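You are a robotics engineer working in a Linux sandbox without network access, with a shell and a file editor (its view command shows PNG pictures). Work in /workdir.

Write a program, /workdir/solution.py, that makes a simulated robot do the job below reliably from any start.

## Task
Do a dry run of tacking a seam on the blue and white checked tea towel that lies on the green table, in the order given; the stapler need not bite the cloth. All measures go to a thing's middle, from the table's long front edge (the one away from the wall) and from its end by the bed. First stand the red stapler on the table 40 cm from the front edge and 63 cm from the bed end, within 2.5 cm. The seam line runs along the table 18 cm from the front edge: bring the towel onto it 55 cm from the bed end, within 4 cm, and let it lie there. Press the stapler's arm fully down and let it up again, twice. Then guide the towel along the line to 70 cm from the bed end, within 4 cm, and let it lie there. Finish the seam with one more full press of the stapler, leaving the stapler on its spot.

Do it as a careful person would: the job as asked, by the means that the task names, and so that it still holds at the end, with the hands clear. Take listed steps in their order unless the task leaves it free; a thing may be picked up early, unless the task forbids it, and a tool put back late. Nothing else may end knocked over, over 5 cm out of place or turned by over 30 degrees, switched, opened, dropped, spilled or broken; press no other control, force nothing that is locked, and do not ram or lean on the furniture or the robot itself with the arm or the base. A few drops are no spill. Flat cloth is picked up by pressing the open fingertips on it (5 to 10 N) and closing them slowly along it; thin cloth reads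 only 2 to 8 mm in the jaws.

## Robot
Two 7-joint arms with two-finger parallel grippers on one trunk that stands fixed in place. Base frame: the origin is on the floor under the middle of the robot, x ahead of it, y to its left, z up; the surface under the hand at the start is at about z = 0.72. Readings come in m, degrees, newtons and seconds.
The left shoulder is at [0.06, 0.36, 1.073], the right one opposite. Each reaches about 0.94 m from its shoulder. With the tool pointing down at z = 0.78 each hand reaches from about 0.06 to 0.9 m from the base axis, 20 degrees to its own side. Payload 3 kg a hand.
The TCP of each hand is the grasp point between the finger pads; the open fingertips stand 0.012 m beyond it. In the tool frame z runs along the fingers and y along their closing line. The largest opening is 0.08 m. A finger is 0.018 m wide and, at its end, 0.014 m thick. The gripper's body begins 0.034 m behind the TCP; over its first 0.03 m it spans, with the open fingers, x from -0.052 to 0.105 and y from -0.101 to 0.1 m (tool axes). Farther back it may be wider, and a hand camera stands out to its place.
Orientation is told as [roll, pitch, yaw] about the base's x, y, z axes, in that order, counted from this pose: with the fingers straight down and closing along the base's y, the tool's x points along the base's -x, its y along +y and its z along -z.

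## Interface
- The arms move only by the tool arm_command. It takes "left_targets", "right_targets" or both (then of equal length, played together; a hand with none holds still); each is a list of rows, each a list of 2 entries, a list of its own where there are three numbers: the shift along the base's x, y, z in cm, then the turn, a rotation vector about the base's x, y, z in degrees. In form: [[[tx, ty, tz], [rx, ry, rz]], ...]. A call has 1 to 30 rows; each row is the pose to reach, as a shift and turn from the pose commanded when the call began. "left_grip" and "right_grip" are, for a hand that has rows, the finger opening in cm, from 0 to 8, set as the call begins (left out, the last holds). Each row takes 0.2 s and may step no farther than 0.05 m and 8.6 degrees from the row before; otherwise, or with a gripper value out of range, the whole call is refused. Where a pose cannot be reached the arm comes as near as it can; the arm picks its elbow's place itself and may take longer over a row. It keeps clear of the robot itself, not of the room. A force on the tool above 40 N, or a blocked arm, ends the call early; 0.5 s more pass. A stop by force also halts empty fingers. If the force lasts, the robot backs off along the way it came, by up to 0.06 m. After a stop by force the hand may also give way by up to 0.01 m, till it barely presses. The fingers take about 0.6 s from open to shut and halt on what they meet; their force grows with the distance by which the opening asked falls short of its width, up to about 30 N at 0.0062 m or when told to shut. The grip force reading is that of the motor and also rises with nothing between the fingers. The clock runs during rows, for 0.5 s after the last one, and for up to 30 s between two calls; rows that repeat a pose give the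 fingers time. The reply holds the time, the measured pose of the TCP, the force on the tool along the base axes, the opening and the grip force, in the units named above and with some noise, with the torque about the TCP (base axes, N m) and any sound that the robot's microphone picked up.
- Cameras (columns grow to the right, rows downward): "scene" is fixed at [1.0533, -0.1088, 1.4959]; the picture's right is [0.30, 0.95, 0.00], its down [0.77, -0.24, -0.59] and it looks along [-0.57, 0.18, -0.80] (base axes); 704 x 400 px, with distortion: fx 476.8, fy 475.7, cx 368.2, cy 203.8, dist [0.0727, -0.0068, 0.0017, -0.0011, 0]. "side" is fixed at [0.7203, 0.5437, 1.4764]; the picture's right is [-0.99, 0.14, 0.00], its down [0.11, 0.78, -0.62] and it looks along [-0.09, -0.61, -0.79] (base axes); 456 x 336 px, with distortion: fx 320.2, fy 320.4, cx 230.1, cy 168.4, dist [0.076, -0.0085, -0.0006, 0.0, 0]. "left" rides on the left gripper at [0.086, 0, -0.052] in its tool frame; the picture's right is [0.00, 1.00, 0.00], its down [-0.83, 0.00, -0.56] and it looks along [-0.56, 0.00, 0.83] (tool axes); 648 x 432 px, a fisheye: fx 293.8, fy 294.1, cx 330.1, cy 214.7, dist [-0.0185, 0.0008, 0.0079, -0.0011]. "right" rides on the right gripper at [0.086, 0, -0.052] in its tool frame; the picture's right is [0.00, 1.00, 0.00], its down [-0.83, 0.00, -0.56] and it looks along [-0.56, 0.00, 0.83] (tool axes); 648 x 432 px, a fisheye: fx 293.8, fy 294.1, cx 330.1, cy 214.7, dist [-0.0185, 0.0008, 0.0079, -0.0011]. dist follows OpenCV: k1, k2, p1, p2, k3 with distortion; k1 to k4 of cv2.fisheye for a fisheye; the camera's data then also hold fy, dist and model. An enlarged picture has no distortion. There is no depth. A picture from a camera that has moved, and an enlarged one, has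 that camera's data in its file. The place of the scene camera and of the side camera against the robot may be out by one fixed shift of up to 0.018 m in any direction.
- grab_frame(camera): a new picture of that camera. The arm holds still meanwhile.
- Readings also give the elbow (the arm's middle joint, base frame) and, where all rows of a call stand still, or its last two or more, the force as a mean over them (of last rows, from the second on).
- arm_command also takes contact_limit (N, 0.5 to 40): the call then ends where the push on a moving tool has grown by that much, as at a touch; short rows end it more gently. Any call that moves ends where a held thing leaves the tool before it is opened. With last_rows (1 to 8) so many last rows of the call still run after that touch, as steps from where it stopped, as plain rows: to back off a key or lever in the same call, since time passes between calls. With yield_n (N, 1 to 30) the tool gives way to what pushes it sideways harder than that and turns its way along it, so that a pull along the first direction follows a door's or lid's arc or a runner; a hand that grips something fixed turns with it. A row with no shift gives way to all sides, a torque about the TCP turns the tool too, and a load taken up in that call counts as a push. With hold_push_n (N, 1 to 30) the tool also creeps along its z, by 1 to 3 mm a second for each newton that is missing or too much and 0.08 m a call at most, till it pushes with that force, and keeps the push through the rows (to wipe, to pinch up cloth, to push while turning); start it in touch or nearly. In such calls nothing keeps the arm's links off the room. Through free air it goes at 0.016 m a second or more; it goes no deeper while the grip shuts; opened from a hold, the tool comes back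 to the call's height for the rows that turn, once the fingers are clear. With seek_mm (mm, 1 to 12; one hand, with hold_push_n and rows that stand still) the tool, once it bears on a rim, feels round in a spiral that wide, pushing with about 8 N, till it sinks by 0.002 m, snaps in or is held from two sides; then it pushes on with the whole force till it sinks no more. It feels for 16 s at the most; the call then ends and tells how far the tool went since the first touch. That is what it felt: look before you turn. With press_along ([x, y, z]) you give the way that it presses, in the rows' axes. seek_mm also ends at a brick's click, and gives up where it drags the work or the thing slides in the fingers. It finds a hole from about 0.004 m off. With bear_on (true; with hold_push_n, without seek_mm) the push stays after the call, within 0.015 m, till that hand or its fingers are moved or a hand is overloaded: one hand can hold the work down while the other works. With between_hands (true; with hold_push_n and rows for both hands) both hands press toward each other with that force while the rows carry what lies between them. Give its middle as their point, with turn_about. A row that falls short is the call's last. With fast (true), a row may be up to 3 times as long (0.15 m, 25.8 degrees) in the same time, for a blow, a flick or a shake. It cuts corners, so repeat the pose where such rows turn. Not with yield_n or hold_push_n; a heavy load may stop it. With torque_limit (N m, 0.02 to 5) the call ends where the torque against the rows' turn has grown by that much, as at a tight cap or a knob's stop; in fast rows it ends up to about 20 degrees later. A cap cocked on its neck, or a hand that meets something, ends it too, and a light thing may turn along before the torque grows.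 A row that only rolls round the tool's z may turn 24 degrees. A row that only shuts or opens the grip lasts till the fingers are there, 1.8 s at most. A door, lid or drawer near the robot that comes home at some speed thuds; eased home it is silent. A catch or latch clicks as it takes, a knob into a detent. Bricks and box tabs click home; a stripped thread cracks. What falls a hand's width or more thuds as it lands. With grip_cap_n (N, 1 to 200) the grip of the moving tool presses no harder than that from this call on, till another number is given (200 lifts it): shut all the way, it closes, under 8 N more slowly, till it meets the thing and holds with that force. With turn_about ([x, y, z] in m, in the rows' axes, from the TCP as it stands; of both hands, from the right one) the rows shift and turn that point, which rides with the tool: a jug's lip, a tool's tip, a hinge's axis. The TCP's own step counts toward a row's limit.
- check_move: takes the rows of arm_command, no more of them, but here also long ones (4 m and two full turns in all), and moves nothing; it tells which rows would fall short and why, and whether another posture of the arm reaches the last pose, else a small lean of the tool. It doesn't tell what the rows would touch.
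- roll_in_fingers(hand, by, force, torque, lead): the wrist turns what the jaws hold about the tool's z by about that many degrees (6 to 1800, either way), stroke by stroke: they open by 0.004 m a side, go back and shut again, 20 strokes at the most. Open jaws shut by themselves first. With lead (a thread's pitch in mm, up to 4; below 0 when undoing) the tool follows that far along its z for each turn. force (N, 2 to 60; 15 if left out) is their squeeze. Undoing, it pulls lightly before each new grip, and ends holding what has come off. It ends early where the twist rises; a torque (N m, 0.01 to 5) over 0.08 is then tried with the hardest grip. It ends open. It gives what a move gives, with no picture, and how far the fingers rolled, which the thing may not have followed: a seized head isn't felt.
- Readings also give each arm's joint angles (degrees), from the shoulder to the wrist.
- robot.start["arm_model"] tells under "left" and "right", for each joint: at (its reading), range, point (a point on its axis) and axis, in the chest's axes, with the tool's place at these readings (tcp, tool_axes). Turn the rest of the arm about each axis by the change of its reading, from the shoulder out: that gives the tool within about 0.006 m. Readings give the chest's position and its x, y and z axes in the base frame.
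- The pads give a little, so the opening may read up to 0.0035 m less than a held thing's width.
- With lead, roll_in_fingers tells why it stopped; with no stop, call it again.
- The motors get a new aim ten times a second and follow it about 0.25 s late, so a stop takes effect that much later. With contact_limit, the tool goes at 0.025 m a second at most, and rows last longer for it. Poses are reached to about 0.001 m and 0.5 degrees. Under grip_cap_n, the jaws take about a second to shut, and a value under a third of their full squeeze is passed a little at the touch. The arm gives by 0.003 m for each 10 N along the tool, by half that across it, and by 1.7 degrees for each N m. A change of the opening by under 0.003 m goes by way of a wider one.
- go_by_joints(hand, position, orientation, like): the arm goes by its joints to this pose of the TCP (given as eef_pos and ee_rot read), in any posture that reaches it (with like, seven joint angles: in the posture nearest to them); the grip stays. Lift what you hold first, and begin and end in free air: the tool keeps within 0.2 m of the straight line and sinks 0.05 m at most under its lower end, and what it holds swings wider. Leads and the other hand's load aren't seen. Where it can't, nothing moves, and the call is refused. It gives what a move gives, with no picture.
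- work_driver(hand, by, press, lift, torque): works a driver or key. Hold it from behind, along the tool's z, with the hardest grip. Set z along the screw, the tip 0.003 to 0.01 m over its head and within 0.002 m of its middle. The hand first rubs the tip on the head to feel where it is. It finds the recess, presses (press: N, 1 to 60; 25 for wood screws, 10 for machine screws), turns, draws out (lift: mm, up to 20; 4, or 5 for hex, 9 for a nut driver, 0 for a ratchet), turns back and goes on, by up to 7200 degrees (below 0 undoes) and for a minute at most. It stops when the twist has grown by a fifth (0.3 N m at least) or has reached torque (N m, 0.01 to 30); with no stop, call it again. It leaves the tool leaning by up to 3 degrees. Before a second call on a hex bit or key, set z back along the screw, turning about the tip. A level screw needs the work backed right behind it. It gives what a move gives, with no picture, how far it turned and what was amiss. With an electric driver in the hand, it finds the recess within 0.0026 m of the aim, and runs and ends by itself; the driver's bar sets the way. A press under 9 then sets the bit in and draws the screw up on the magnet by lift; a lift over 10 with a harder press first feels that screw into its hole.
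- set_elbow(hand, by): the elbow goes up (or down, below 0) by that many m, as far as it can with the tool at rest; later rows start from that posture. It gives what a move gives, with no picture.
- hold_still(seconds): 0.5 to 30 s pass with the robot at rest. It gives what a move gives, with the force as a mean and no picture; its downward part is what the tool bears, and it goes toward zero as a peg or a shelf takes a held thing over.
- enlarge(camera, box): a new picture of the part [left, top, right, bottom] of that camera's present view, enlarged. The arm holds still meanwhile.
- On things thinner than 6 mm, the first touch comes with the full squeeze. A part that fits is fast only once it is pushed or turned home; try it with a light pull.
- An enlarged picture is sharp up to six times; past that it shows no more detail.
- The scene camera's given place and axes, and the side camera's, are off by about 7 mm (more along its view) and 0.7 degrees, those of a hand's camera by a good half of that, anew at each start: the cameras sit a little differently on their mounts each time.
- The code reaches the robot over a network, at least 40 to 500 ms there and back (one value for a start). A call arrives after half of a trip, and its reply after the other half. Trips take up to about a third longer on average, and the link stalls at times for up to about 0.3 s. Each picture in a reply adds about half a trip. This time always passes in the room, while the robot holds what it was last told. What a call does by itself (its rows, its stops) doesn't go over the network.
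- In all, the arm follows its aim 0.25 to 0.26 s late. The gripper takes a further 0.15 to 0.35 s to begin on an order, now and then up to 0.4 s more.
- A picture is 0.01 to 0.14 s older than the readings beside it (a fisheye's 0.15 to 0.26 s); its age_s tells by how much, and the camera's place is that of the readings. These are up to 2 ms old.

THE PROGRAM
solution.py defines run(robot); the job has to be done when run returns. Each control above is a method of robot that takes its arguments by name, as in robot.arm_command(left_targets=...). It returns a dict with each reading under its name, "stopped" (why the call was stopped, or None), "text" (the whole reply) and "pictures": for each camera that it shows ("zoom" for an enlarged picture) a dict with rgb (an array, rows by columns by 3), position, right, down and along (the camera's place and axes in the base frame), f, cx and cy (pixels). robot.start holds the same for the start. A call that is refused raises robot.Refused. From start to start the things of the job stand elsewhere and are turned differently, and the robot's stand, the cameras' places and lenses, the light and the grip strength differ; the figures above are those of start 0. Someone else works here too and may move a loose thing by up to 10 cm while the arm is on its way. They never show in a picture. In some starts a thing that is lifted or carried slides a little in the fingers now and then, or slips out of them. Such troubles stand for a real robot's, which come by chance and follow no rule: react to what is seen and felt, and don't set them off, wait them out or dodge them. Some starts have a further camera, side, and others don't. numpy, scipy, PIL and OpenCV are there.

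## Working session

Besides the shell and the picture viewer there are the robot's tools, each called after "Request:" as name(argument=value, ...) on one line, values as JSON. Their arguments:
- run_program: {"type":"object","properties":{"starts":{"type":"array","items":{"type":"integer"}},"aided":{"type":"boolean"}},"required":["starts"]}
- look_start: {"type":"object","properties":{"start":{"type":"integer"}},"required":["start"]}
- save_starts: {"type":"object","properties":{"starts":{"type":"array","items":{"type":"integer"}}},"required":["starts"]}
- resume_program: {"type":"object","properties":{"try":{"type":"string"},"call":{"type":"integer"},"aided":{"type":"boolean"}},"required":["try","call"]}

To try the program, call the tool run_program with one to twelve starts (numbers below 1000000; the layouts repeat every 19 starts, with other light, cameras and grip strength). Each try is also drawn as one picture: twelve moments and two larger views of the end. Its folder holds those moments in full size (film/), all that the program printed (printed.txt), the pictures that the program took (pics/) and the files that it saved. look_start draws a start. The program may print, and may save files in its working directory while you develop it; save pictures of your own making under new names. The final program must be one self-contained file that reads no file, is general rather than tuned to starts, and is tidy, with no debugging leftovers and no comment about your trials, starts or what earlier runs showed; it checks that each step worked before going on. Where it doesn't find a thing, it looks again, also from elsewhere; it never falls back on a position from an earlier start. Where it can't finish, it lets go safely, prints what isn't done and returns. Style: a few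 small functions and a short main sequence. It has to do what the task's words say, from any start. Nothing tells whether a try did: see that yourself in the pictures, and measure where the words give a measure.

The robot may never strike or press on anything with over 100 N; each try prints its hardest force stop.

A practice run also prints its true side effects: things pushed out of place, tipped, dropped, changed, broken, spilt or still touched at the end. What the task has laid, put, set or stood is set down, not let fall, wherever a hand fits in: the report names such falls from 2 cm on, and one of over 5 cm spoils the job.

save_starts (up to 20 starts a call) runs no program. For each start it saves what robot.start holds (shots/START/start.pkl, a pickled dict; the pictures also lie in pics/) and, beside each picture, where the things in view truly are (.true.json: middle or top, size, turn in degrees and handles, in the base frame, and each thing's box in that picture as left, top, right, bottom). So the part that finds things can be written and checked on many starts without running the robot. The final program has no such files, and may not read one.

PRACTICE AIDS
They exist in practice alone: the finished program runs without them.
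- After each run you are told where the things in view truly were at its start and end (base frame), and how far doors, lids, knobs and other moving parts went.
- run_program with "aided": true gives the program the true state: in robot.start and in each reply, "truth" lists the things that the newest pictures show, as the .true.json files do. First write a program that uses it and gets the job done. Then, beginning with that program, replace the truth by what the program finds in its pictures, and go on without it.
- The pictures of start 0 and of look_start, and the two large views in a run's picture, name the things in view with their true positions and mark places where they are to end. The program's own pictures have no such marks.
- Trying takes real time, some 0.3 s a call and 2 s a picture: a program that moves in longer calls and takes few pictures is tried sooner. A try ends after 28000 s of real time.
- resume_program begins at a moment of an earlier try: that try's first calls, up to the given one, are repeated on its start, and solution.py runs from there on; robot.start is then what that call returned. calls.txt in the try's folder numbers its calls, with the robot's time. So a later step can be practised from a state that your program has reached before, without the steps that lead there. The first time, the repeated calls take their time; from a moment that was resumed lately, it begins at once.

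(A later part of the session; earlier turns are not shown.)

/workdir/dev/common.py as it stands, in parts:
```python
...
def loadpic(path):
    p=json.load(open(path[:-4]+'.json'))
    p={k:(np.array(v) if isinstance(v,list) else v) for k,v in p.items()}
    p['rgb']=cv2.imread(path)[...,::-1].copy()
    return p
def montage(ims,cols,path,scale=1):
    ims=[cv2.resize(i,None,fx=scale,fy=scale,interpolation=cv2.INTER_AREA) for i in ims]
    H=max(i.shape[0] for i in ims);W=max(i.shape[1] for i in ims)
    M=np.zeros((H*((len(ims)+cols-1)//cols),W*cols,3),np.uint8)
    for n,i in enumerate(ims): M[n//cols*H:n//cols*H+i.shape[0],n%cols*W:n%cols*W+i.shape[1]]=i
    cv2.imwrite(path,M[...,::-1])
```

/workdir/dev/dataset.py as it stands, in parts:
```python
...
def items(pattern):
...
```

View /workdir/runs/024_start3018/film.png

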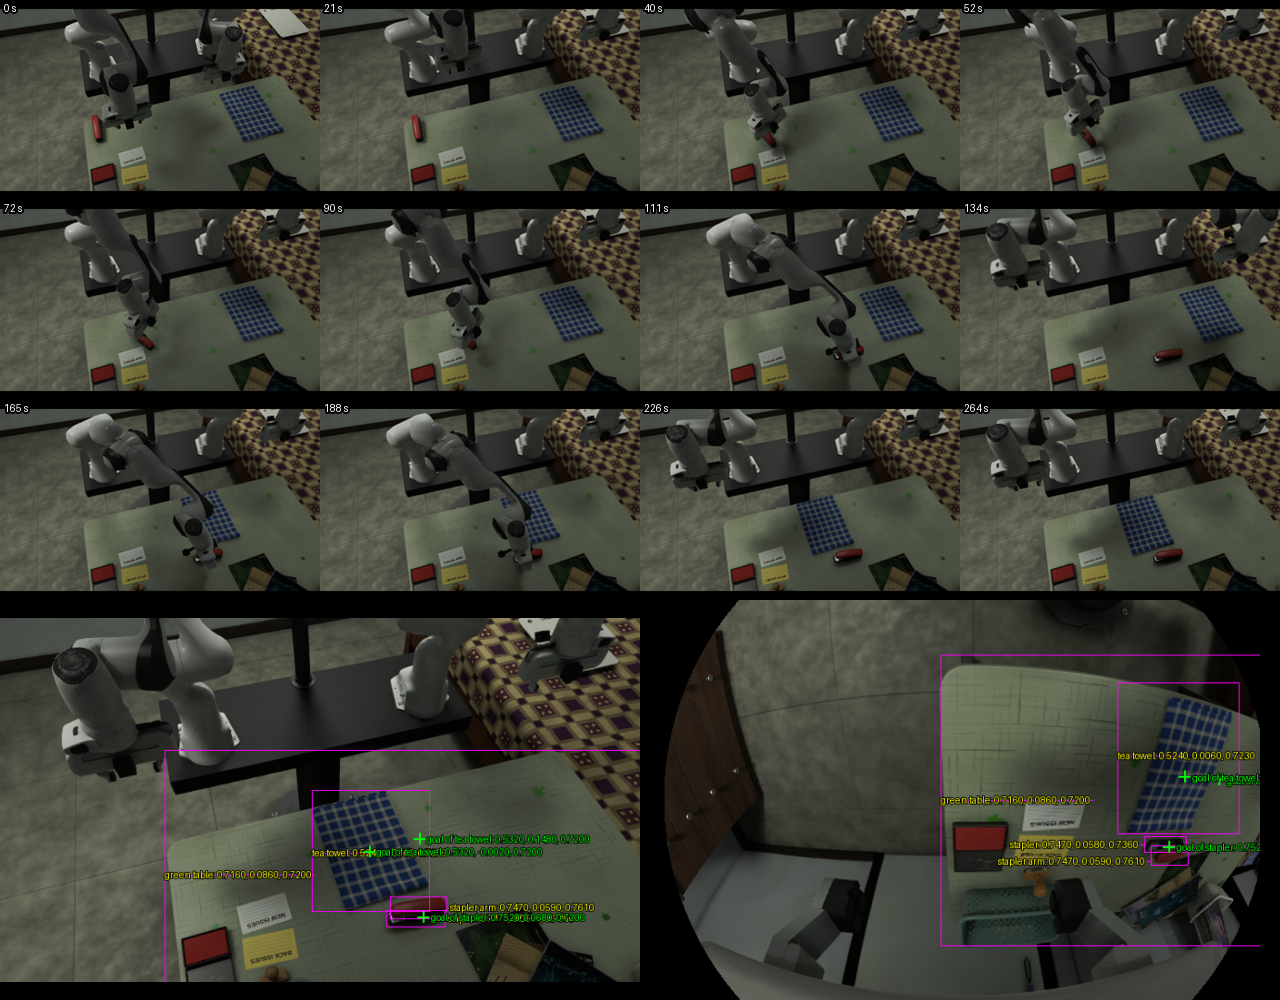

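Request:
run_program(starts=[3022,3023,3024,3025,3026,3027,3028,48217,73554,915062,260481,581339])

```text
start 3022: the program ran to its end; ended at 179 s after 96 calls; force stops 0; side effects: none; picture: runs/025_start3022/film.png
truly, at the start (base frame, m): stapler middle [0.459, -0.118, 0.736], turned 0.0 degrees; green table top [0.716, 0.036, 0.72], turned -90.0 degrees; tea towel middle [0.56, 0.342, 0.723], its own corners [[0.393, 0.456, 0.721], [0.395, 0.451, 0.723], [0.402, 0.452, 0.724], [0.406, 0.452, 0.726]], 26% lying open; stapler arm middle [0.46, -0.118, 0.761], turned to -0.0 degrees (shut 0.0, open 9.0); index card middle [0.565, -0.36, 0.72], turned -88.0 degrees; index card middle [0.658, -0.365, 0.72], turned -94.0 degrees; rubber stamp middle [0.735, -0.37, 0.759], turned -82.0 degrees; ink pad middle [0.65, -0.51, 0.728], turned -90.0 degrees
truly, at the end (base frame, m): stapler middle [0.748, 0.031, 0.736], turned 85.0 degrees; green table top [0.716, 0.036, 0.72], turned -90.0 degrees; tea towel middle [0.53, -0.042, 0.723], its own corners [[0.365, 0.074, 0.721], [0.366, 0.069, 0.723], [0.373, 0.07, 0.724], [0.378, 0.07, 0.726]], 26% lying open; stapler arm middle [0.748, 0.032, 0.761], turned to -0.0 degrees (shut 0.0, open 9.0); index card middle [0.565, -0.36, 0.72], turned -88.0 degrees; ink pad middle [0.65, -0.51, 0.728], turned -90.0 degrees
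truly, parts that move: stapler arm turns from 0 (shut) to 9 (open) degrees: -0 at the start, -0 to 9 on the way, -0 at the end; front half of issue eighteen turns from 0 (shut) to 178 (open) degrees: -0 at the start, -0 to -0 on the way, -0 at the end; front half of issue sixteen turns from 0 (shut) to 178 (open) degrees: -0 at the start, -0 to -0 on the way, -0 at the end; front half of issue seventeen turns from 0 (shut) to 178 (open) degrees: -0 at the start, -0 to -0 on the way, -0 at the end; front half of issue fifteen turns from 0 (shut) to 178 (open) degrees: -0 at the start, -0 to -0 on the way, -0 at the end; front half of issue fourteen turns from 0 (shut) to 178 (open) degrees: -0 at the start, -0 to -0 on the way, -0 at the end

start 3023: the program ran to its end; ended at 173 s after 85 calls; force stops 0; side effects: none; picture: runs/025_start3023/film.png
truly, at the start (base frame, m): stapler middle [0.54, -0.118, 0.736], turned 0.0 degrees; green table top [0.716, 0.136, 0.72], turned -90.0 degrees; tea towel middle [0.56, 0.442, 0.723], its own corners [[0.393, 0.556, 0.721], [0.395, 0.551, 0.723], [0.402, 0.552, 0.724], [0.406, 0.552, 0.726]], 26% lying open; stapler arm middle [0.541, -0.118, 0.761], turned to -0.0 degrees (shut 0.0, open 9.0); index card middle [0.704, -0.26, 0.72], turned -88.0 degrees; index card middle [0.797, -0.265, 0.72], turned -94.0 degrees; ink pad middle [0.789, -0.41, 0.728], turned -90.0 degrees
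truly, at the end (base frame, m): stapler middle [0.753, 0.114, 0.736], turned -86.0 degrees; green table top [0.716, 0.136, 0.72], turned -90.0 degrees; tea towel middle [0.528, 0.054, 0.723], its own corners [[0.362, 0.169, 0.721], [0.364, 0.164, 0.723], [0.37, 0.166, 0.724], [0.375, 0.165, 0.726]], 26% lying open; stapler arm middle [0.753, 0.113, 0.761], turned to -0.0 degrees (shut 0.0, open 9.0)
truly, parts that move: stapler arm turns from 0 (shut) to 9 (open) degrees: -0 at the start, -0 to 9 on the way, -0 at the end; front half of issue eighteen turns from 0 (shut) to 178 (open) degrees: -0 at the start, -0 to -0 on the way, -0 at the end; front half of issue sixteen turns from 0 (shut) to 178 (open) degrees: -0 at the start, -0 to -0 on the way, -0 at the end; front half of issue seventeen turns from 0 (shut) to 178 (open) degrees: -0 at the start, -0 to -0 on the way, -0 at the end; front half of issue fifteen turns from 0 (shut) to 178 (open) degrees: -0 at the start, -0 to -0 on the way, -0 at the end; front half of issue fourteen turns from 0 (shut) to 178 (open) degrees: -0 at the start, -0 to -0 on the way, -0 at the end

start 3024: the program ran to its end; ended at 152 s after 84 calls; force stops 0; side effects: none; picture: runs/025_start3024/film.png
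truly, at the start (base frame, m): stapler middle [0.487, 0.014, 0.736], turned 0.0 degrees; green table top [0.767, 0.135, 0.72], turned -90.0 degrees; tea towel middle [0.61, 0.442, 0.723], its own corners [[0.443, 0.556, 0.721], [0.445, 0.551, 0.723], [0.452, 0.552, 0.724], [0.456, 0.552, 0.726]], 26% lying open; stapler arm middle [0.488, 0.014, 0.761], turned to -0.0 degrees (shut 0.0, open 9.0); index card middle [0.715, -0.128, 0.72], turned -88.0 degrees; index card middle [0.808, -0.133, 0.72], turned -94.0 degrees; ink pad middle [0.8, -0.278, 0.728], turned -90.0 degrees; rubber stamp middle [0.885, -0.138, 0.759], turned -82.0 degrees
truly, at the end (base frame, m): stapler middle [0.808, 0.129, 0.736], turned -86.0 degrees; green table top [0.767, 0.135, 0.72], turned -90.0 degrees; tea towel middle [0.579, 0.054, 0.723], its own corners [[0.413, 0.168, 0.721], [0.415, 0.163, 0.723], [0.421, 0.165, 0.724], [0.426, 0.164, 0.726]], 26% lying open; stapler arm middle [0.808, 0.128, 0.761], turned to -0.0 degrees (shut 0.0, open 9.0)
truly, parts that move: stapler arm turns from 0 (shut) to 9 (open) degrees: -0 at the start, -0 to 9 on the way, -0 at the end; front half of issue eighteen turns from 0 (shut) to 178 (open) degrees: -0 at the start, -0 to -0 on the way, -0 at the end; front half of issue sixteen turns from 0 (shut) to 178 (open) degrees: -0 at the start, -0 to -0 on the way, -0 at the end; front half of issue seventeen turns from 0 (shut) to 178 (open) degrees: -0 at the start, -0 to -0 on the way, -0 at the end; front half of issue fifteen turns from 0 (shut) to 178 (open) degrees: -0 at the start, -0 to -0 on the way, -0 at the end; front half of issue fourteen turns from 0 (shut) to 178 (open) degrees: -0 at the start, -0 to -0 on the way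, -0 at the end

start 3025: the program ran to its end; ended at 166 s after 85 calls; force stops 0; side effects: none; picture: runs/025_start3025/film.png
truly, at the start (base frame, m): stapler middle [0.551, -0.131, 0.736], turned 0.0 degrees; green table top [0.767, 0.085, 0.72], turned -90.0 degrees; tea towel middle [0.61, 0.392, 0.723], its own corners [[0.443, 0.506, 0.721], [0.445, 0.501, 0.723], [0.452, 0.502, 0.724], [0.456, 0.502, 0.726]], 26% lying open; stapler arm middle [0.552, -0.131, 0.761], turned to -0.0 degrees (shut 0.0, open 9.0); index card middle [0.612, -0.31, 0.72], turned -88.0 degrees; index card middle [0.705, -0.315, 0.72], turned -94.0 degrees; rubber stamp middle [0.782, -0.32, 0.759], turned -82.0 degrees; ink pad middle [0.697, -0.46, 0.728], turned -90.0 degrees
truly, at the end (base frame, m): stapler middle [0.802, 0.068, 0.736], turned -86.0 degrees; green table top [0.767, 0.085, 0.72], turned -90.0 degrees; tea towel middle [0.578, 0.002, 0.723], its own corners [[0.412, 0.116, 0.721], [0.413, 0.111, 0.723], [0.42, 0.112, 0.724], [0.425, 0.112, 0.726]], 27% lying open; stapler arm middle [0.802, 0.066, 0.761], turned to -0.0 degrees (shut 0.0, open 9.0)
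truly, parts that move: stapler arm turns from 0 (shut) to 9 (open) degrees: -0 at the start, -0 to 9 on the way, -0 at the end; front half of issue eighteen turns from 0 (shut) to 178 (open) degrees: -0 at the start, -0 to -0 on the way, -0 at the end; front half of issue sixteen turns from 0 (shut) to 178 (open) degrees: -0 at the start, -0 to -0 on the way, -0 at the end; front half of issue seventeen turns from 0 (shut) to 178 (open) degrees: -0 at the start, -0 to -0 on the way, -0 at the end; front half of issue fifteen turns from 0 (shut) to 178 (open) degrees: -0 at the start, -0 to -0 on the way, -0 at the end; front half of issue fourteen turns from 0 (shut) to 178 (open) degrees: -0 at the start, -0 to -0 on the way, -0 at the end

start 3026: the program ran to its end; ended at 189 s after 98 calls; force stops 0; side effects: none; picture: runs/025_start3026/film.png
truly, at the start (base frame, m): stapler middle [0.626, -0.134, 0.736], turned 0.0 degrees; green table top [0.717, 0.085, 0.72], turned -90.0 degrees; tea towel middle [0.56, 0.392, 0.723], its own corners [[0.393, 0.506, 0.721], [0.395, 0.501, 0.723], [0.402, 0.502, 0.724], [0.406, 0.502, 0.726]], 26% lying open; stapler arm middle [0.627, -0.134, 0.761], turned to -0.0 degrees (shut 0.0, open 9.0); index card middle [0.557, -0.31, 0.72], turned -88.0 degrees; index card middle [0.65, -0.315, 0.72], turned -94.0 degrees; rubber stamp middle [0.727, -0.32, 0.759], turned -82.0 degrees; ink pad middle [0.642, -0.46, 0.728], turned -90.0 degrees; plastic basket middle [0.857, -0.37, 0.769], turned -88.0 degrees
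truly, at the end (base frame, m): stapler middle [0.754, 0.069, 0.736], turned 78.0 degrees; green table top [0.717, 0.085, 0.72], turned -90.0 degrees; tea towel middle [0.528, 0.006, 0.723], its own corners [[0.361, 0.12, 0.721], [0.363, 0.115, 0.723], [0.37, 0.116, 0.724], [0.375, 0.116, 0.726]], 26% lying open; stapler arm middle [0.754, 0.071, 0.761], turned to -0.0 degrees (shut 0.0, open 9.0); ink pad middle [0.642, -0.46, 0.728], turned -90.0 degrees; index card middle [0.557, -0.31, 0.72], turned -88.0 degrees
truly, parts that move: stapler arm turns from 0 (shut) to 9 (open) degrees: -0 at the start, -0 to 9 on the way, -0 at the end; front half of issue eighteen turns from 0 (shut) to 178 (open) degrees: -0 at the start, -0 to -0 on the way, -0 at the end; front half of issue sixteen turns from 0 (shut) to 178 (open) degrees: -0 at the start, -0 to -0 on the way, -0 at the end; front half of issue seventeen turns from 0 (shut) to 178 (open) degrees: -0 at the start, -0 to -0 on the way, -0 at the end; front half of issue fifteen turns from 0 (shut) to 178 (open) degrees: -0 at the start, -0 to -0 on the way, -0 at the end; front half of issue fourteen turns from 0 (shut) to 178 (open) degrees: -0 at the start, -0 to -0 on the way, -0 at the end
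The grip missed.

start 3027: the program ran to its end; ended at 209 s after 101 calls; force stops 0; side effects: none; picture: runs/025_start3027/film.png
truly, at the start (base frame, m): stapler middle [0.539, -0.472, 0.736], turned 0.0 degrees; green table top [0.667, 0.036, 0.72], turned -90.0 degrees; tea towel middle [0.51, 0.342, 0.723], its own corners [[0.343, 0.456, 0.721], [0.345, 0.451, 0.723], [0.352, 0.452, 0.724], [0.356, 0.452, 0.726]], 26% lying open; stapler arm middle [0.54, -0.472, 0.761], turned to -0.0 degrees (shut 0.0, open 9.0); index card middle [0.663, -0.36, 0.72], turned -88.0 degrees; index card middle [0.756, -0.365, 0.72], turned -94.0 degrees; ink pad middle [0.748, -0.51, 0.728], turned -90.0 degrees; rubber stamp middle [0.833, -0.37, 0.759], turned -82.0 degrees
truly, at the end (base frame, m): stapler middle [0.703, 0.015, 0.736], turned 85.0 degrees; green table top [0.667, 0.036, 0.72], turned -90.0 degrees; tea towel middle [0.475, -0.044, 0.723], its own corners [[0.307, 0.069, 0.721], [0.309, 0.064, 0.723], [0.315, 0.065, 0.724], [0.32, 0.065, 0.726]], 26% lying open; stapler arm middle [0.703, 0.017, 0.761], turned to -0.0 degrees (shut 0.0, open 9.0)
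truly, parts that move: stapler arm turns from 0 (shut) to 9 (open) degrees: -0 at the start, -0 to 9 on the way, -0 at the end; front half of issue eighteen turns from 0 (shut) to 178 (open) degrees: -0 at the start, -0 to -0 on the way, -0 at the end; front half of issue sixteen turns from 0 (shut) to 178 (open) degrees: -0 at the start, -0 to -0 on the way, -0 at the end; front half of issue seventeen turns from 0 (shut) to 178 (open) degrees: -0 at the start, -0 to -0 on the way, -0 at the end; front half of issue fifteen turns from 0 (shut) to 178 (open) degrees: -0 at the start, -0 to -0 on the way, -0 at the end; front half of issue fourteen turns from 0 (shut) to 178 (open) degrees: -0 at the start, -0 to -0 on the way, -0 at the end
The stapler slipped out of the fingers.

start 3028: the program ran to its end; ended at 162 s after 86 calls; force stops 0; side effects: none; picture: runs/025_start3028/film.png
truly, at the start (base frame, m): stapler middle [0.422, 0.011, 0.736], turned 0.0 degrees; green table top [0.717, 0.035, 0.72], turned -90.0 degrees; tea towel middle [0.56, 0.342, 0.723], its own corners [[0.393, 0.456, 0.721], [0.395, 0.451, 0.723], [0.402, 0.452, 0.724], [0.406, 0.452, 0.726]], 26% lying open; stapler arm middle [0.423, 0.011, 0.761], turned to -0.0 degrees (shut 0.0, open 9.0); index card middle [0.665, -0.27, 0.72], turned -88.0 degrees; index card middle [0.758, -0.275, 0.72], turned -94.0 degrees
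truly, at the end (base frame, m): stapler middle [0.755, 0.021, 0.736], turned -85.0 degrees; green table top [0.717, 0.035, 0.72], turned -90.0 degrees; tea towel middle [0.527, -0.044, 0.723], its own corners [[0.36, 0.07, 0.721], [0.362, 0.065, 0.723], [0.369, 0.066, 0.724], [0.374, 0.066, 0.726]], 26% lying open; stapler arm middle [0.755, 0.02, 0.761], turned to -0.0 degrees (shut 0.0, open 9.0)
truly, parts that move: stapler arm turns from 0 (shut) to 9 (open) degrees: -0 at the start, -0 to 9 on the way, -0 at the end; front half of issue eighteen turns from 0 (shut) to 178 (open) degrees: -0 at the start, -0 to -0 on the way, -0 at the end; front half of issue sixteen turns from 0 (shut) to 178 (open) degrees: -0 at the start, -0 to -0 on the way, -0 at the end; front half of issue seventeen turns from 0 (shut) to 178 (open) degrees: -0 at the start, -0 to -0 on the way, -0 at the end; front half of issue fifteen turns from 0 (shut) to 178 (open) degrees: -0 at the start, -0 to -0 on the way, -0 at the end; front half of issue fourteen turns from 0 (shut) to 178 (open) degrees: -0 at the start, -0 to -0 on the way, -0 at the end

start 48217: the program ran to its end; ended at 172 s after 91 calls; force stops 0; side effects: none; picture: runs/025_start48217/film.png
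truly, at the start (base frame, m): stapler middle [0.463, -0.406, 0.736], turned 0.0 degrees; green table top [0.716, 0.086, 0.72], turned -90.0 degrees; tea towel middle [0.56, 0.392, 0.723], its own corners [[0.393, 0.506, 0.721], [0.395, 0.501, 0.723], [0.402, 0.502, 0.724], [0.406, 0.502, 0.726]], 26% lying open; stapler arm middle [0.464, -0.406, 0.761], turned to -0.0 degrees (shut 0.0, open 9.0); index card middle [0.665, -0.262, 0.72], turned -88.0 degrees; ink pad middle [0.75, -0.412, 0.728], turned -90.0 degrees; index card middle [0.758, -0.267, 0.72], turned -94.0 degrees; rubber stamp middle [0.835, -0.272, 0.759], turned -82.0 degrees
truly, at the end (base frame, m): stapler middle [0.761, 0.075, 0.736], turned 70.0 degrees; green table top [0.716, 0.086, 0.72], turned -90.0 degrees; tea towel middle [0.526, 0.006, 0.723], its own corners [[0.361, 0.122, 0.721], [0.363, 0.117, 0.723], [0.369, 0.118, 0.724], [0.374, 0.118, 0.726]], 26% lying open; stapler arm middle [0.761, 0.077, 0.761], turned to -0.0 degrees (shut 0.0, open 9.0)
truly, parts that move: stapler arm turns from 0 (shut) to 9 (open) degrees: -0 at the start, -0 to 9 on the way, -0 at the end; front half of issue eighteen turns from 0 (shut) to 178 (open) degrees: -0 at the start, -0 to -0 on the way, -0 at the end; front half of issue sixteen turns from 0 (shut) to 178 (open) degrees: -0 at the start, -0 to -0 on the way, -0 at the end; front half of issue seventeen turns from 0 (shut) to 178 (open) degrees: -0 at the start, -0 to -0 on the way, -0 at the end; front half of issue fifteen turns from 0 (shut) to 178 (open) degrees: -0 at the start, -0 to -0 on the way, -0 at the end; front half of issue fourteen turns from 0 (shut) to 178 (open) degrees: -0 at the start, -0 to -0 on the way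, -0 at the end

start 73554: the program ran to its end; ended at 193 s after 109 calls; force stops 0; side effects: none; picture: runs/025_start73554/film.png
truly, at the start (base frame, m): stapler middle [0.626, -0.134, 0.736], turned 0.0 degrees; green table top [0.717, 0.085, 0.72], turned -90.0 degrees; tea towel middle [0.56, 0.392, 0.723], its own corners [[0.393, 0.506, 0.721], [0.395, 0.501, 0.723], [0.402, 0.502, 0.724], [0.406, 0.502, 0.726]], 26% lying open; stapler arm middle [0.627, -0.134, 0.761], turned to -0.0 degrees (shut 0.0, open 9.0); index card middle [0.557, -0.31, 0.72], turned -88.0 degrees; rubber stamp middle [0.727, -0.32, 0.759], turned -82.0 degrees; index card middle [0.65, -0.315, 0.72], turned -94.0 degrees; ink pad middle [0.642, -0.46, 0.728], turned -90.0 degrees; plastic basket middle [0.857, -0.37, 0.769], turned -88.0 degrees
truly, at the end (base frame, m): stapler middle [0.759, 0.072, 0.736], turned 78.0 degrees; green table top [0.717, 0.085, 0.72], turned -90.0 degrees; tea towel middle [0.53, 0.005, 0.723], its own corners [[0.365, 0.122, 0.721], [0.367, 0.117, 0.723], [0.373, 0.118, 0.724], [0.378, 0.118, 0.726]], 26% lying open; stapler arm middle [0.76, 0.073, 0.761], turned to -0.0 degrees (shut 0.0, open 9.0); ink pad middle [0.642, -0.46, 0.728], turned -90.0 degrees; index card middle [0.557, -0.31, 0.72], turned -88.0 degrees
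truly, parts that move: stapler arm turns from 0 (shut) to 9 (open) degrees: -0 at the start, -0 to 9 on the way, -0 at the end; front half of issue eighteen turns from 0 (shut) to 178 (open) degrees: -0 at the start, -0 to -0 on the way, -0 at the end; front half of issue sixteen turns from 0 (shut) to 178 (open) degrees: -0 at the start, -0 to -0 on the way, -0 at the end; front half of issue seventeen turns from 0 (shut) to 178 (open) degrees: -0 at the start, -0 to -0 on the way, -0 at the end; front half of issue fifteen turns from 0 (shut) to 178 (open) degrees: -0 at the start, -0 to -0 on the way, -0 at the end; front half of issue fourteen turns from 0 (shut) to 178 (open) degrees: -0 at the start, -0 to -0 on the way, -0 at the end
The press missed.

start 915062: the program ran to its end; ended at 145 s after 85 calls; force stops 0; side effects: none; picture: runs/025_start915062/film.png
truly, at the start (base frame, m): stapler middle [0.487, 0.014, 0.736], turned 0.0 degrees; green table top [0.767, 0.135, 0.72], turned -90.0 degrees; tea towel middle [0.61, 0.442, 0.723], its own corners [[0.443, 0.556, 0.721], [0.445, 0.551, 0.723], [0.452, 0.552, 0.724], [0.456, 0.552, 0.726]], 26% lying open; stapler arm middle [0.488, 0.014, 0.761], turned to -0.0 degrees (shut 0.0, open 9.0); index card middle [0.715, -0.128, 0.72], turned -88.0 degrees; index card middle [0.808, -0.133, 0.72], turned -94.0 degrees; ink pad middle [0.8, -0.278, 0.728], turned -90.0 degrees
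truly, at the end (base frame, m): stapler middle [0.801, 0.109, 0.736], turned -85.0 degrees; green table top [0.767, 0.135, 0.72], turned -90.0 degrees; tea towel middle [0.579, 0.056, 0.723], its own corners [[0.414, 0.172, 0.721], [0.416, 0.168, 0.723], [0.423, 0.169, 0.724], [0.427, 0.168, 0.726]], 26% lying open; stapler arm middle [0.801, 0.107, 0.761], turned to -0.0 degrees (shut 0.0, open 9.0)
truly, parts that move: stapler arm turns from 0 (shut) to 9 (open) degrees: -0 at the start, -0 to 9 on the way, -0 at the end; front half of issue eighteen turns from 0 (shut) to 178 (open) degrees: -0 at the start, -0 to -0 on the way, -0 at the end; front half of issue sixteen turns from 0 (shut) to 178 (open) degrees: -0 at the start, -0 to -0 on the way, -0 at the end; front half of issue seventeen turns from 0 (shut) to 178 (open) degrees: -0 at the start, -0 to -0 on the way, -0 at the end; front half of issue fifteen turns from 0 (shut) to 178 (open) degrees: -0 at the start, -0 to -0 on the way, -0 at the end; front half of issue fourteen turns from 0 (shut) to 178 (open) degrees: -0 at the start, -0 to -0 on the way, -0 at the end

start 260481: the program ran to its end; ended at 188 s after 120 calls; force stops 0; side effects: none; picture: runs/025_start260481/film.png
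truly, at the start (base frame, m): stapler middle [0.408, -0.031, 0.736], turned 0.0 degrees; green table top [0.717, 0.135, 0.72], turned -90.0 degrees; tea towel middle [0.56, 0.442, 0.723], its own corners [[0.393, 0.556, 0.721], [0.395, 0.551, 0.723], [0.402, 0.552, 0.724], [0.406, 0.552, 0.726]], 26% lying open; stapler arm middle [0.409, -0.031, 0.761], turned to -0.0 degrees (shut 0.0, open 9.0); index card middle [0.665, -0.195, 0.72], turned -88.0 degrees; index card middle [0.758, -0.2, 0.72], turned -94.0 degrees; ink pad middle [0.75, -0.345, 0.728], turned -90.0 degrees; rubber stamp middle [0.835, -0.205, 0.759], turned -82.0 degrees; plastic basket middle [0.965, -0.255, 0.769], turned -88.0 degrees
truly, at the end (base frame, m): stapler middle [0.756, 0.12, 0.736], turned -86.0 degrees; green table top [0.717, 0.135, 0.72], turned -90.0 degrees; tea towel middle [0.527, 0.055, 0.723], its own corners [[0.359, 0.167, 0.721], [0.361, 0.163, 0.723], [0.368, 0.164, 0.724], [0.373, 0.164, 0.726]], 26% lying open; stapler arm middle [0.757, 0.119, 0.761], turned to -0.0 degrees (shut 0.0, open 9.0)
truly, parts that move: stapler arm turns from 0 (shut) to 9 (open) degrees: -0 at the start, -0 to 9 on the way, -0 at the end; front half of issue eighteen turns from 0 (shut) to 178 (open) degrees: -0 at the start, -0 to -0 on the way, -0 at the end; front half of issue sixteen turns from 0 (shut) to 178 (open) degrees: -0 at the start, -0 to -0 on the way, -0 at the end; front half of issue seventeen turns from 0 (shut) to 178 (open) degrees: -0 at the start, -0 to -0 on the way, -0 at the end; front half of issue fifteen turns from 0 (shut) to 178 (open) degrees: -0 at the start, -0 to -0 on the way, -0 at the end; front half of issue fourteen turns from 0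 (shut) to 178 (open) degrees: -0 at the start, -0 to -0 on the way, -0 at the end
The stapler slipped out of the fingers.
The press missed.

start 581339: the program ran to its end; ended at 213 s after 116 calls; force stops 0; side effects: none; picture: runs/025_start581339/film.png
truly, at the start (base frame, m): stapler middle [0.526, -0.23, 0.736], turned 0.0 degrees; green table top [0.767, 0.085, 0.72], turned -90.0 degrees; tea towel middle [0.61, 0.392, 0.723], its own corners [[0.443, 0.506, 0.721], [0.445, 0.501, 0.723], [0.452, 0.502, 0.724], [0.456, 0.502, 0.726]], 26% lying open; stapler arm middle [0.527, -0.23, 0.761], turned to -0.0 degrees (shut 0.0, open 9.0); ink pad middle [0.8, -0.283, 0.728], turned -90.0 degrees; index card middle [0.715, -0.133, 0.72], turned -88.0 degrees; index card middle [0.808, -0.138, 0.72], turned -94.0 degrees; rubber stamp middle [0.885, -0.143, 0.759], turned -82.0 degrees
truly, at the end (base frame, m): stapler middle [0.799, 0.068, 0.736], turned -90.0 degrees; green table top [0.767, 0.085, 0.72], turned -90.0 degrees; tea towel middle [0.581, -0.002, 0.723], its own corners [[0.415, 0.113, 0.721], [0.417, 0.108, 0.723], [0.423, 0.109, 0.724], [0.428, 0.109, 0.726]], 26% lying open; stapler arm middle [0.799, 0.067, 0.761], turned to -0.0 degrees (shut 0.0, open 9.0)
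truly, parts that move: stapler arm turns from 0 (shut) to 9 (open) degrees: -0 at the start, -0 to 9 on the way, -0 at the end; front half of issue eighteen turns from 0 (shut) to 178 (open) degrees: -0 at the start, -0 to -0 on the way, -0 at the end; front half of issue sixteen turns from 0 (shut) to 178 (open) degrees: -0 at the start, -0 to -0 on the way, -0 at the end; front half of issue seventeen turns from 0 (shut) to 178 (open) degrees: -0 at the start, -0 to -0 on the way, -0 at the end; front half of issue fifteen turns from 0 (shut) to 178 (open) degrees: -0 at the start, -0 to -0 on the way, -0 at the end; front half of issue fourteen turns from 0 (shut) to 178 (open) degrees: -0 at the start, -0 to -0 on the way, -0 at the end
The press missed.
```

```bash
cd /workdir && python dev/verify.py 025
```

```text
260481 L10 S:378 S:344 S:337 S:2 W1:244 W1:242 W1:9 S:1 S:58 S:82 S:78 S:7 S:5 PRESS S:6 PRESS W1:7 W2:8 S:6 PRESS S:7 W2:6 | The stapler slipped out of the fingers. The press missed. 
3022 L1 S:327 S:332 S:5 W1:242 W1:243 W1:14 S:6 PRESS S:7 S:6 PRESS W1:15 W2:14 S:5 S:6 PRESS S:6 W2:11 | 
3023 L2 S:318 S:4 W1:237 W1:241 W1:11 S:4 PRESS S:3 PRESS W1:11 W2:12 S:4 PRESS S:3 W2:13 | 
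3024 L3 S:327 S:13 W1:248 W1:251 W1:7 S:13 PRESS S:13 S:14 PRESS W1:7 W2:9 S:14 PRESS S:14 W2:10 | 
3025 L4 S:322 S:5 W1:237 W1:240 W1:11 S:5 PRESS S:5 S:4 PRESS W1:11 W2:10 S:4 PRESS S:3 W2:10 | 
3026 L5 S:239 S:232 S:237 S:4 W1:237 W1:241 W1:6 S:3 S:4 PRESS S:3 PRESS W1:6 W2:4 S:4 PRESS S:3 W2:5 | The grip missed. 
3027 L6 S:517 S:134 S:143 S:3 W1:239 W1:241 W1:8 S:3 PRESS S:4 S:3 PRESS W1:8 W2:11 S:4 PRESS S:3 W2:11 | The stapler slipped out of the fingers. 
3028 L7 S:329 S:7 W1:242 W1:243 W1:6 S:8 PRESS S:7 PRESS W1:6 W2:5 S:8 PRESS S:8 W2:6 | 
48217 L14 S:554 S:12 W1:243 W1:245 W1:5 S:11 PRESS S:11 PRESS W1:5 W2:6 S:11 PRESS S:11 W2:5 | 
581339 L15 S:404 S:237 S:3 W1:236 W1:243 W1:8 S:13 S:68 S:67 S:68 S:7 S:6 PRESS S:6 PRESS W1:9 W2:9 S:6 S:5 PRESS S:5 W2:10 | The press missed. 
73554 L5 S:237 S:10 W1:242 W1:243 W1:8 S:10 PRESS S:53 S:51 S:9 S:10 PRESS S:10 PRESS W1:7 W2:5 S:10 PRESS S:10 W2:3 | The press missed. 
915062 L3 S:338 S:6 W1:237 W1:238 W1:13 S:6 PRESS S:7 S:6 PRESS W1:12 W2:12 S:7 PRESS S:6 W2:16 | 
```

```bash
cd /workdir && cmp solution.py dev/main_v4.py && cmp solution.py runs/025_start73554/solution.py && echo same && python - <<'E'
import sys,glob; sys.path.insert(0,'dev')
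from common import *
d='runs/025_start73554'
calls={int(l.split()[0]):(float(l.split()[1]),l.split()[3]) for l in open(d+'/calls.txt')}
grabs=[k for k,v in calls.items() if v[1]=='grab_frame']
P=[p for p in sorted(glob.glob(d+'/pics/*.png')) if '/000_' not in p]
print(len(P),len(grabs))
ims=[]
for i,(p,k) in enumerate(zip(P,grabs)):
    pic=loadpic(p); tilt=np.degrees(np.arccos(-pic['along'][2]))
    if pic['position'][2]<0.89 and abs(tilt-46)<3:
        print(p[-14:],'call',k,'t',calls[k][0],'cam z',pic['position'][2],'next calls last',[(round(calls[j][0]-calls[j-1][0],1),calls[j][1][:4]) for j in range(k+1,k+5)])
        if not ims: ims=[loadpic(q)['rgb'] for q in P[i-1:i+2]]
        elif len(ims)==3: ims+=[loadpic(q)['rgb'] for q in P[i-1:i+2]]
montage(ims,3,'dev/miss73554.png',0.65)
E
```

```text
same
30 30
/059_right.png call 46 t 88.0 cam z 0.8214 next calls last [(1.4, 'arm_'), (1.3, 'arm_'), (0.1, 'grab'), (1.1, 'arm_')]
/083_right.png call 66 t 115.4 cam z 0.821 next calls last [(3.5, 'arm_'), (2.0, 'arm_'), (1.3, 'arm_'), (0.0, 'grab')]
/094_right.png call 75 t 128.3 cam z 0.8226 next calls last [(3.5, 'arm_'), (2.0, 'arm_'), (1.2, 'arm_'), (4.0, 'arm_')]
/122_right.png call 98 t 171.9 cam z 0.823 next calls last [(3.5, 'arm_'), (1.9, 'arm_'), (1.6, 'arm_'), (0.1, 'grab')]
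```

View /workdir/dev/miss73554.png

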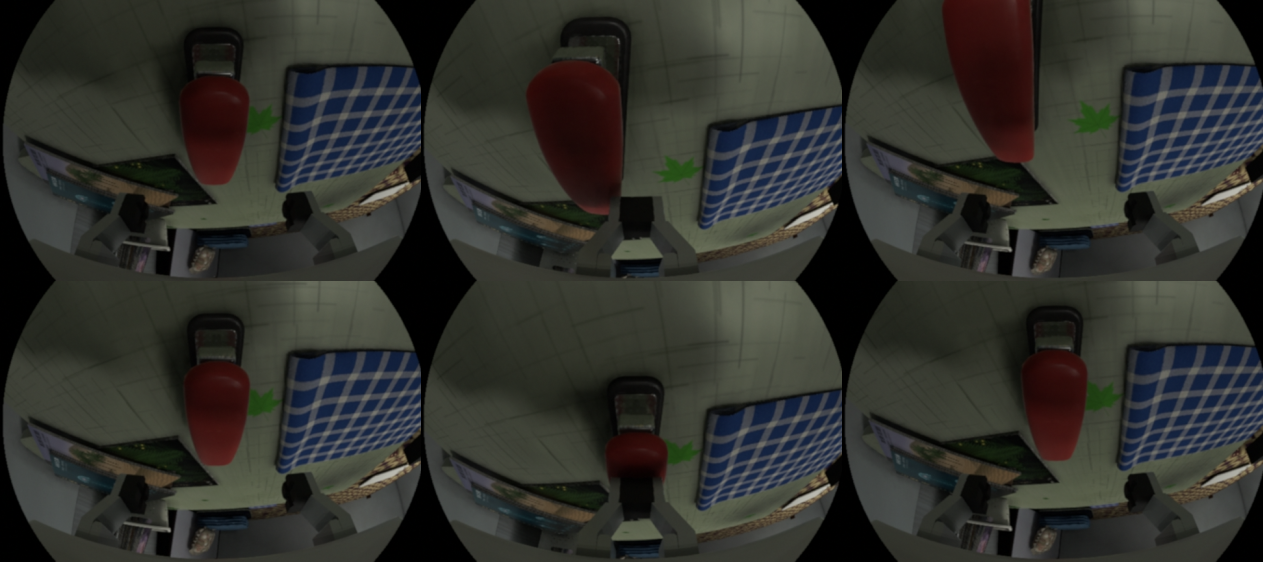

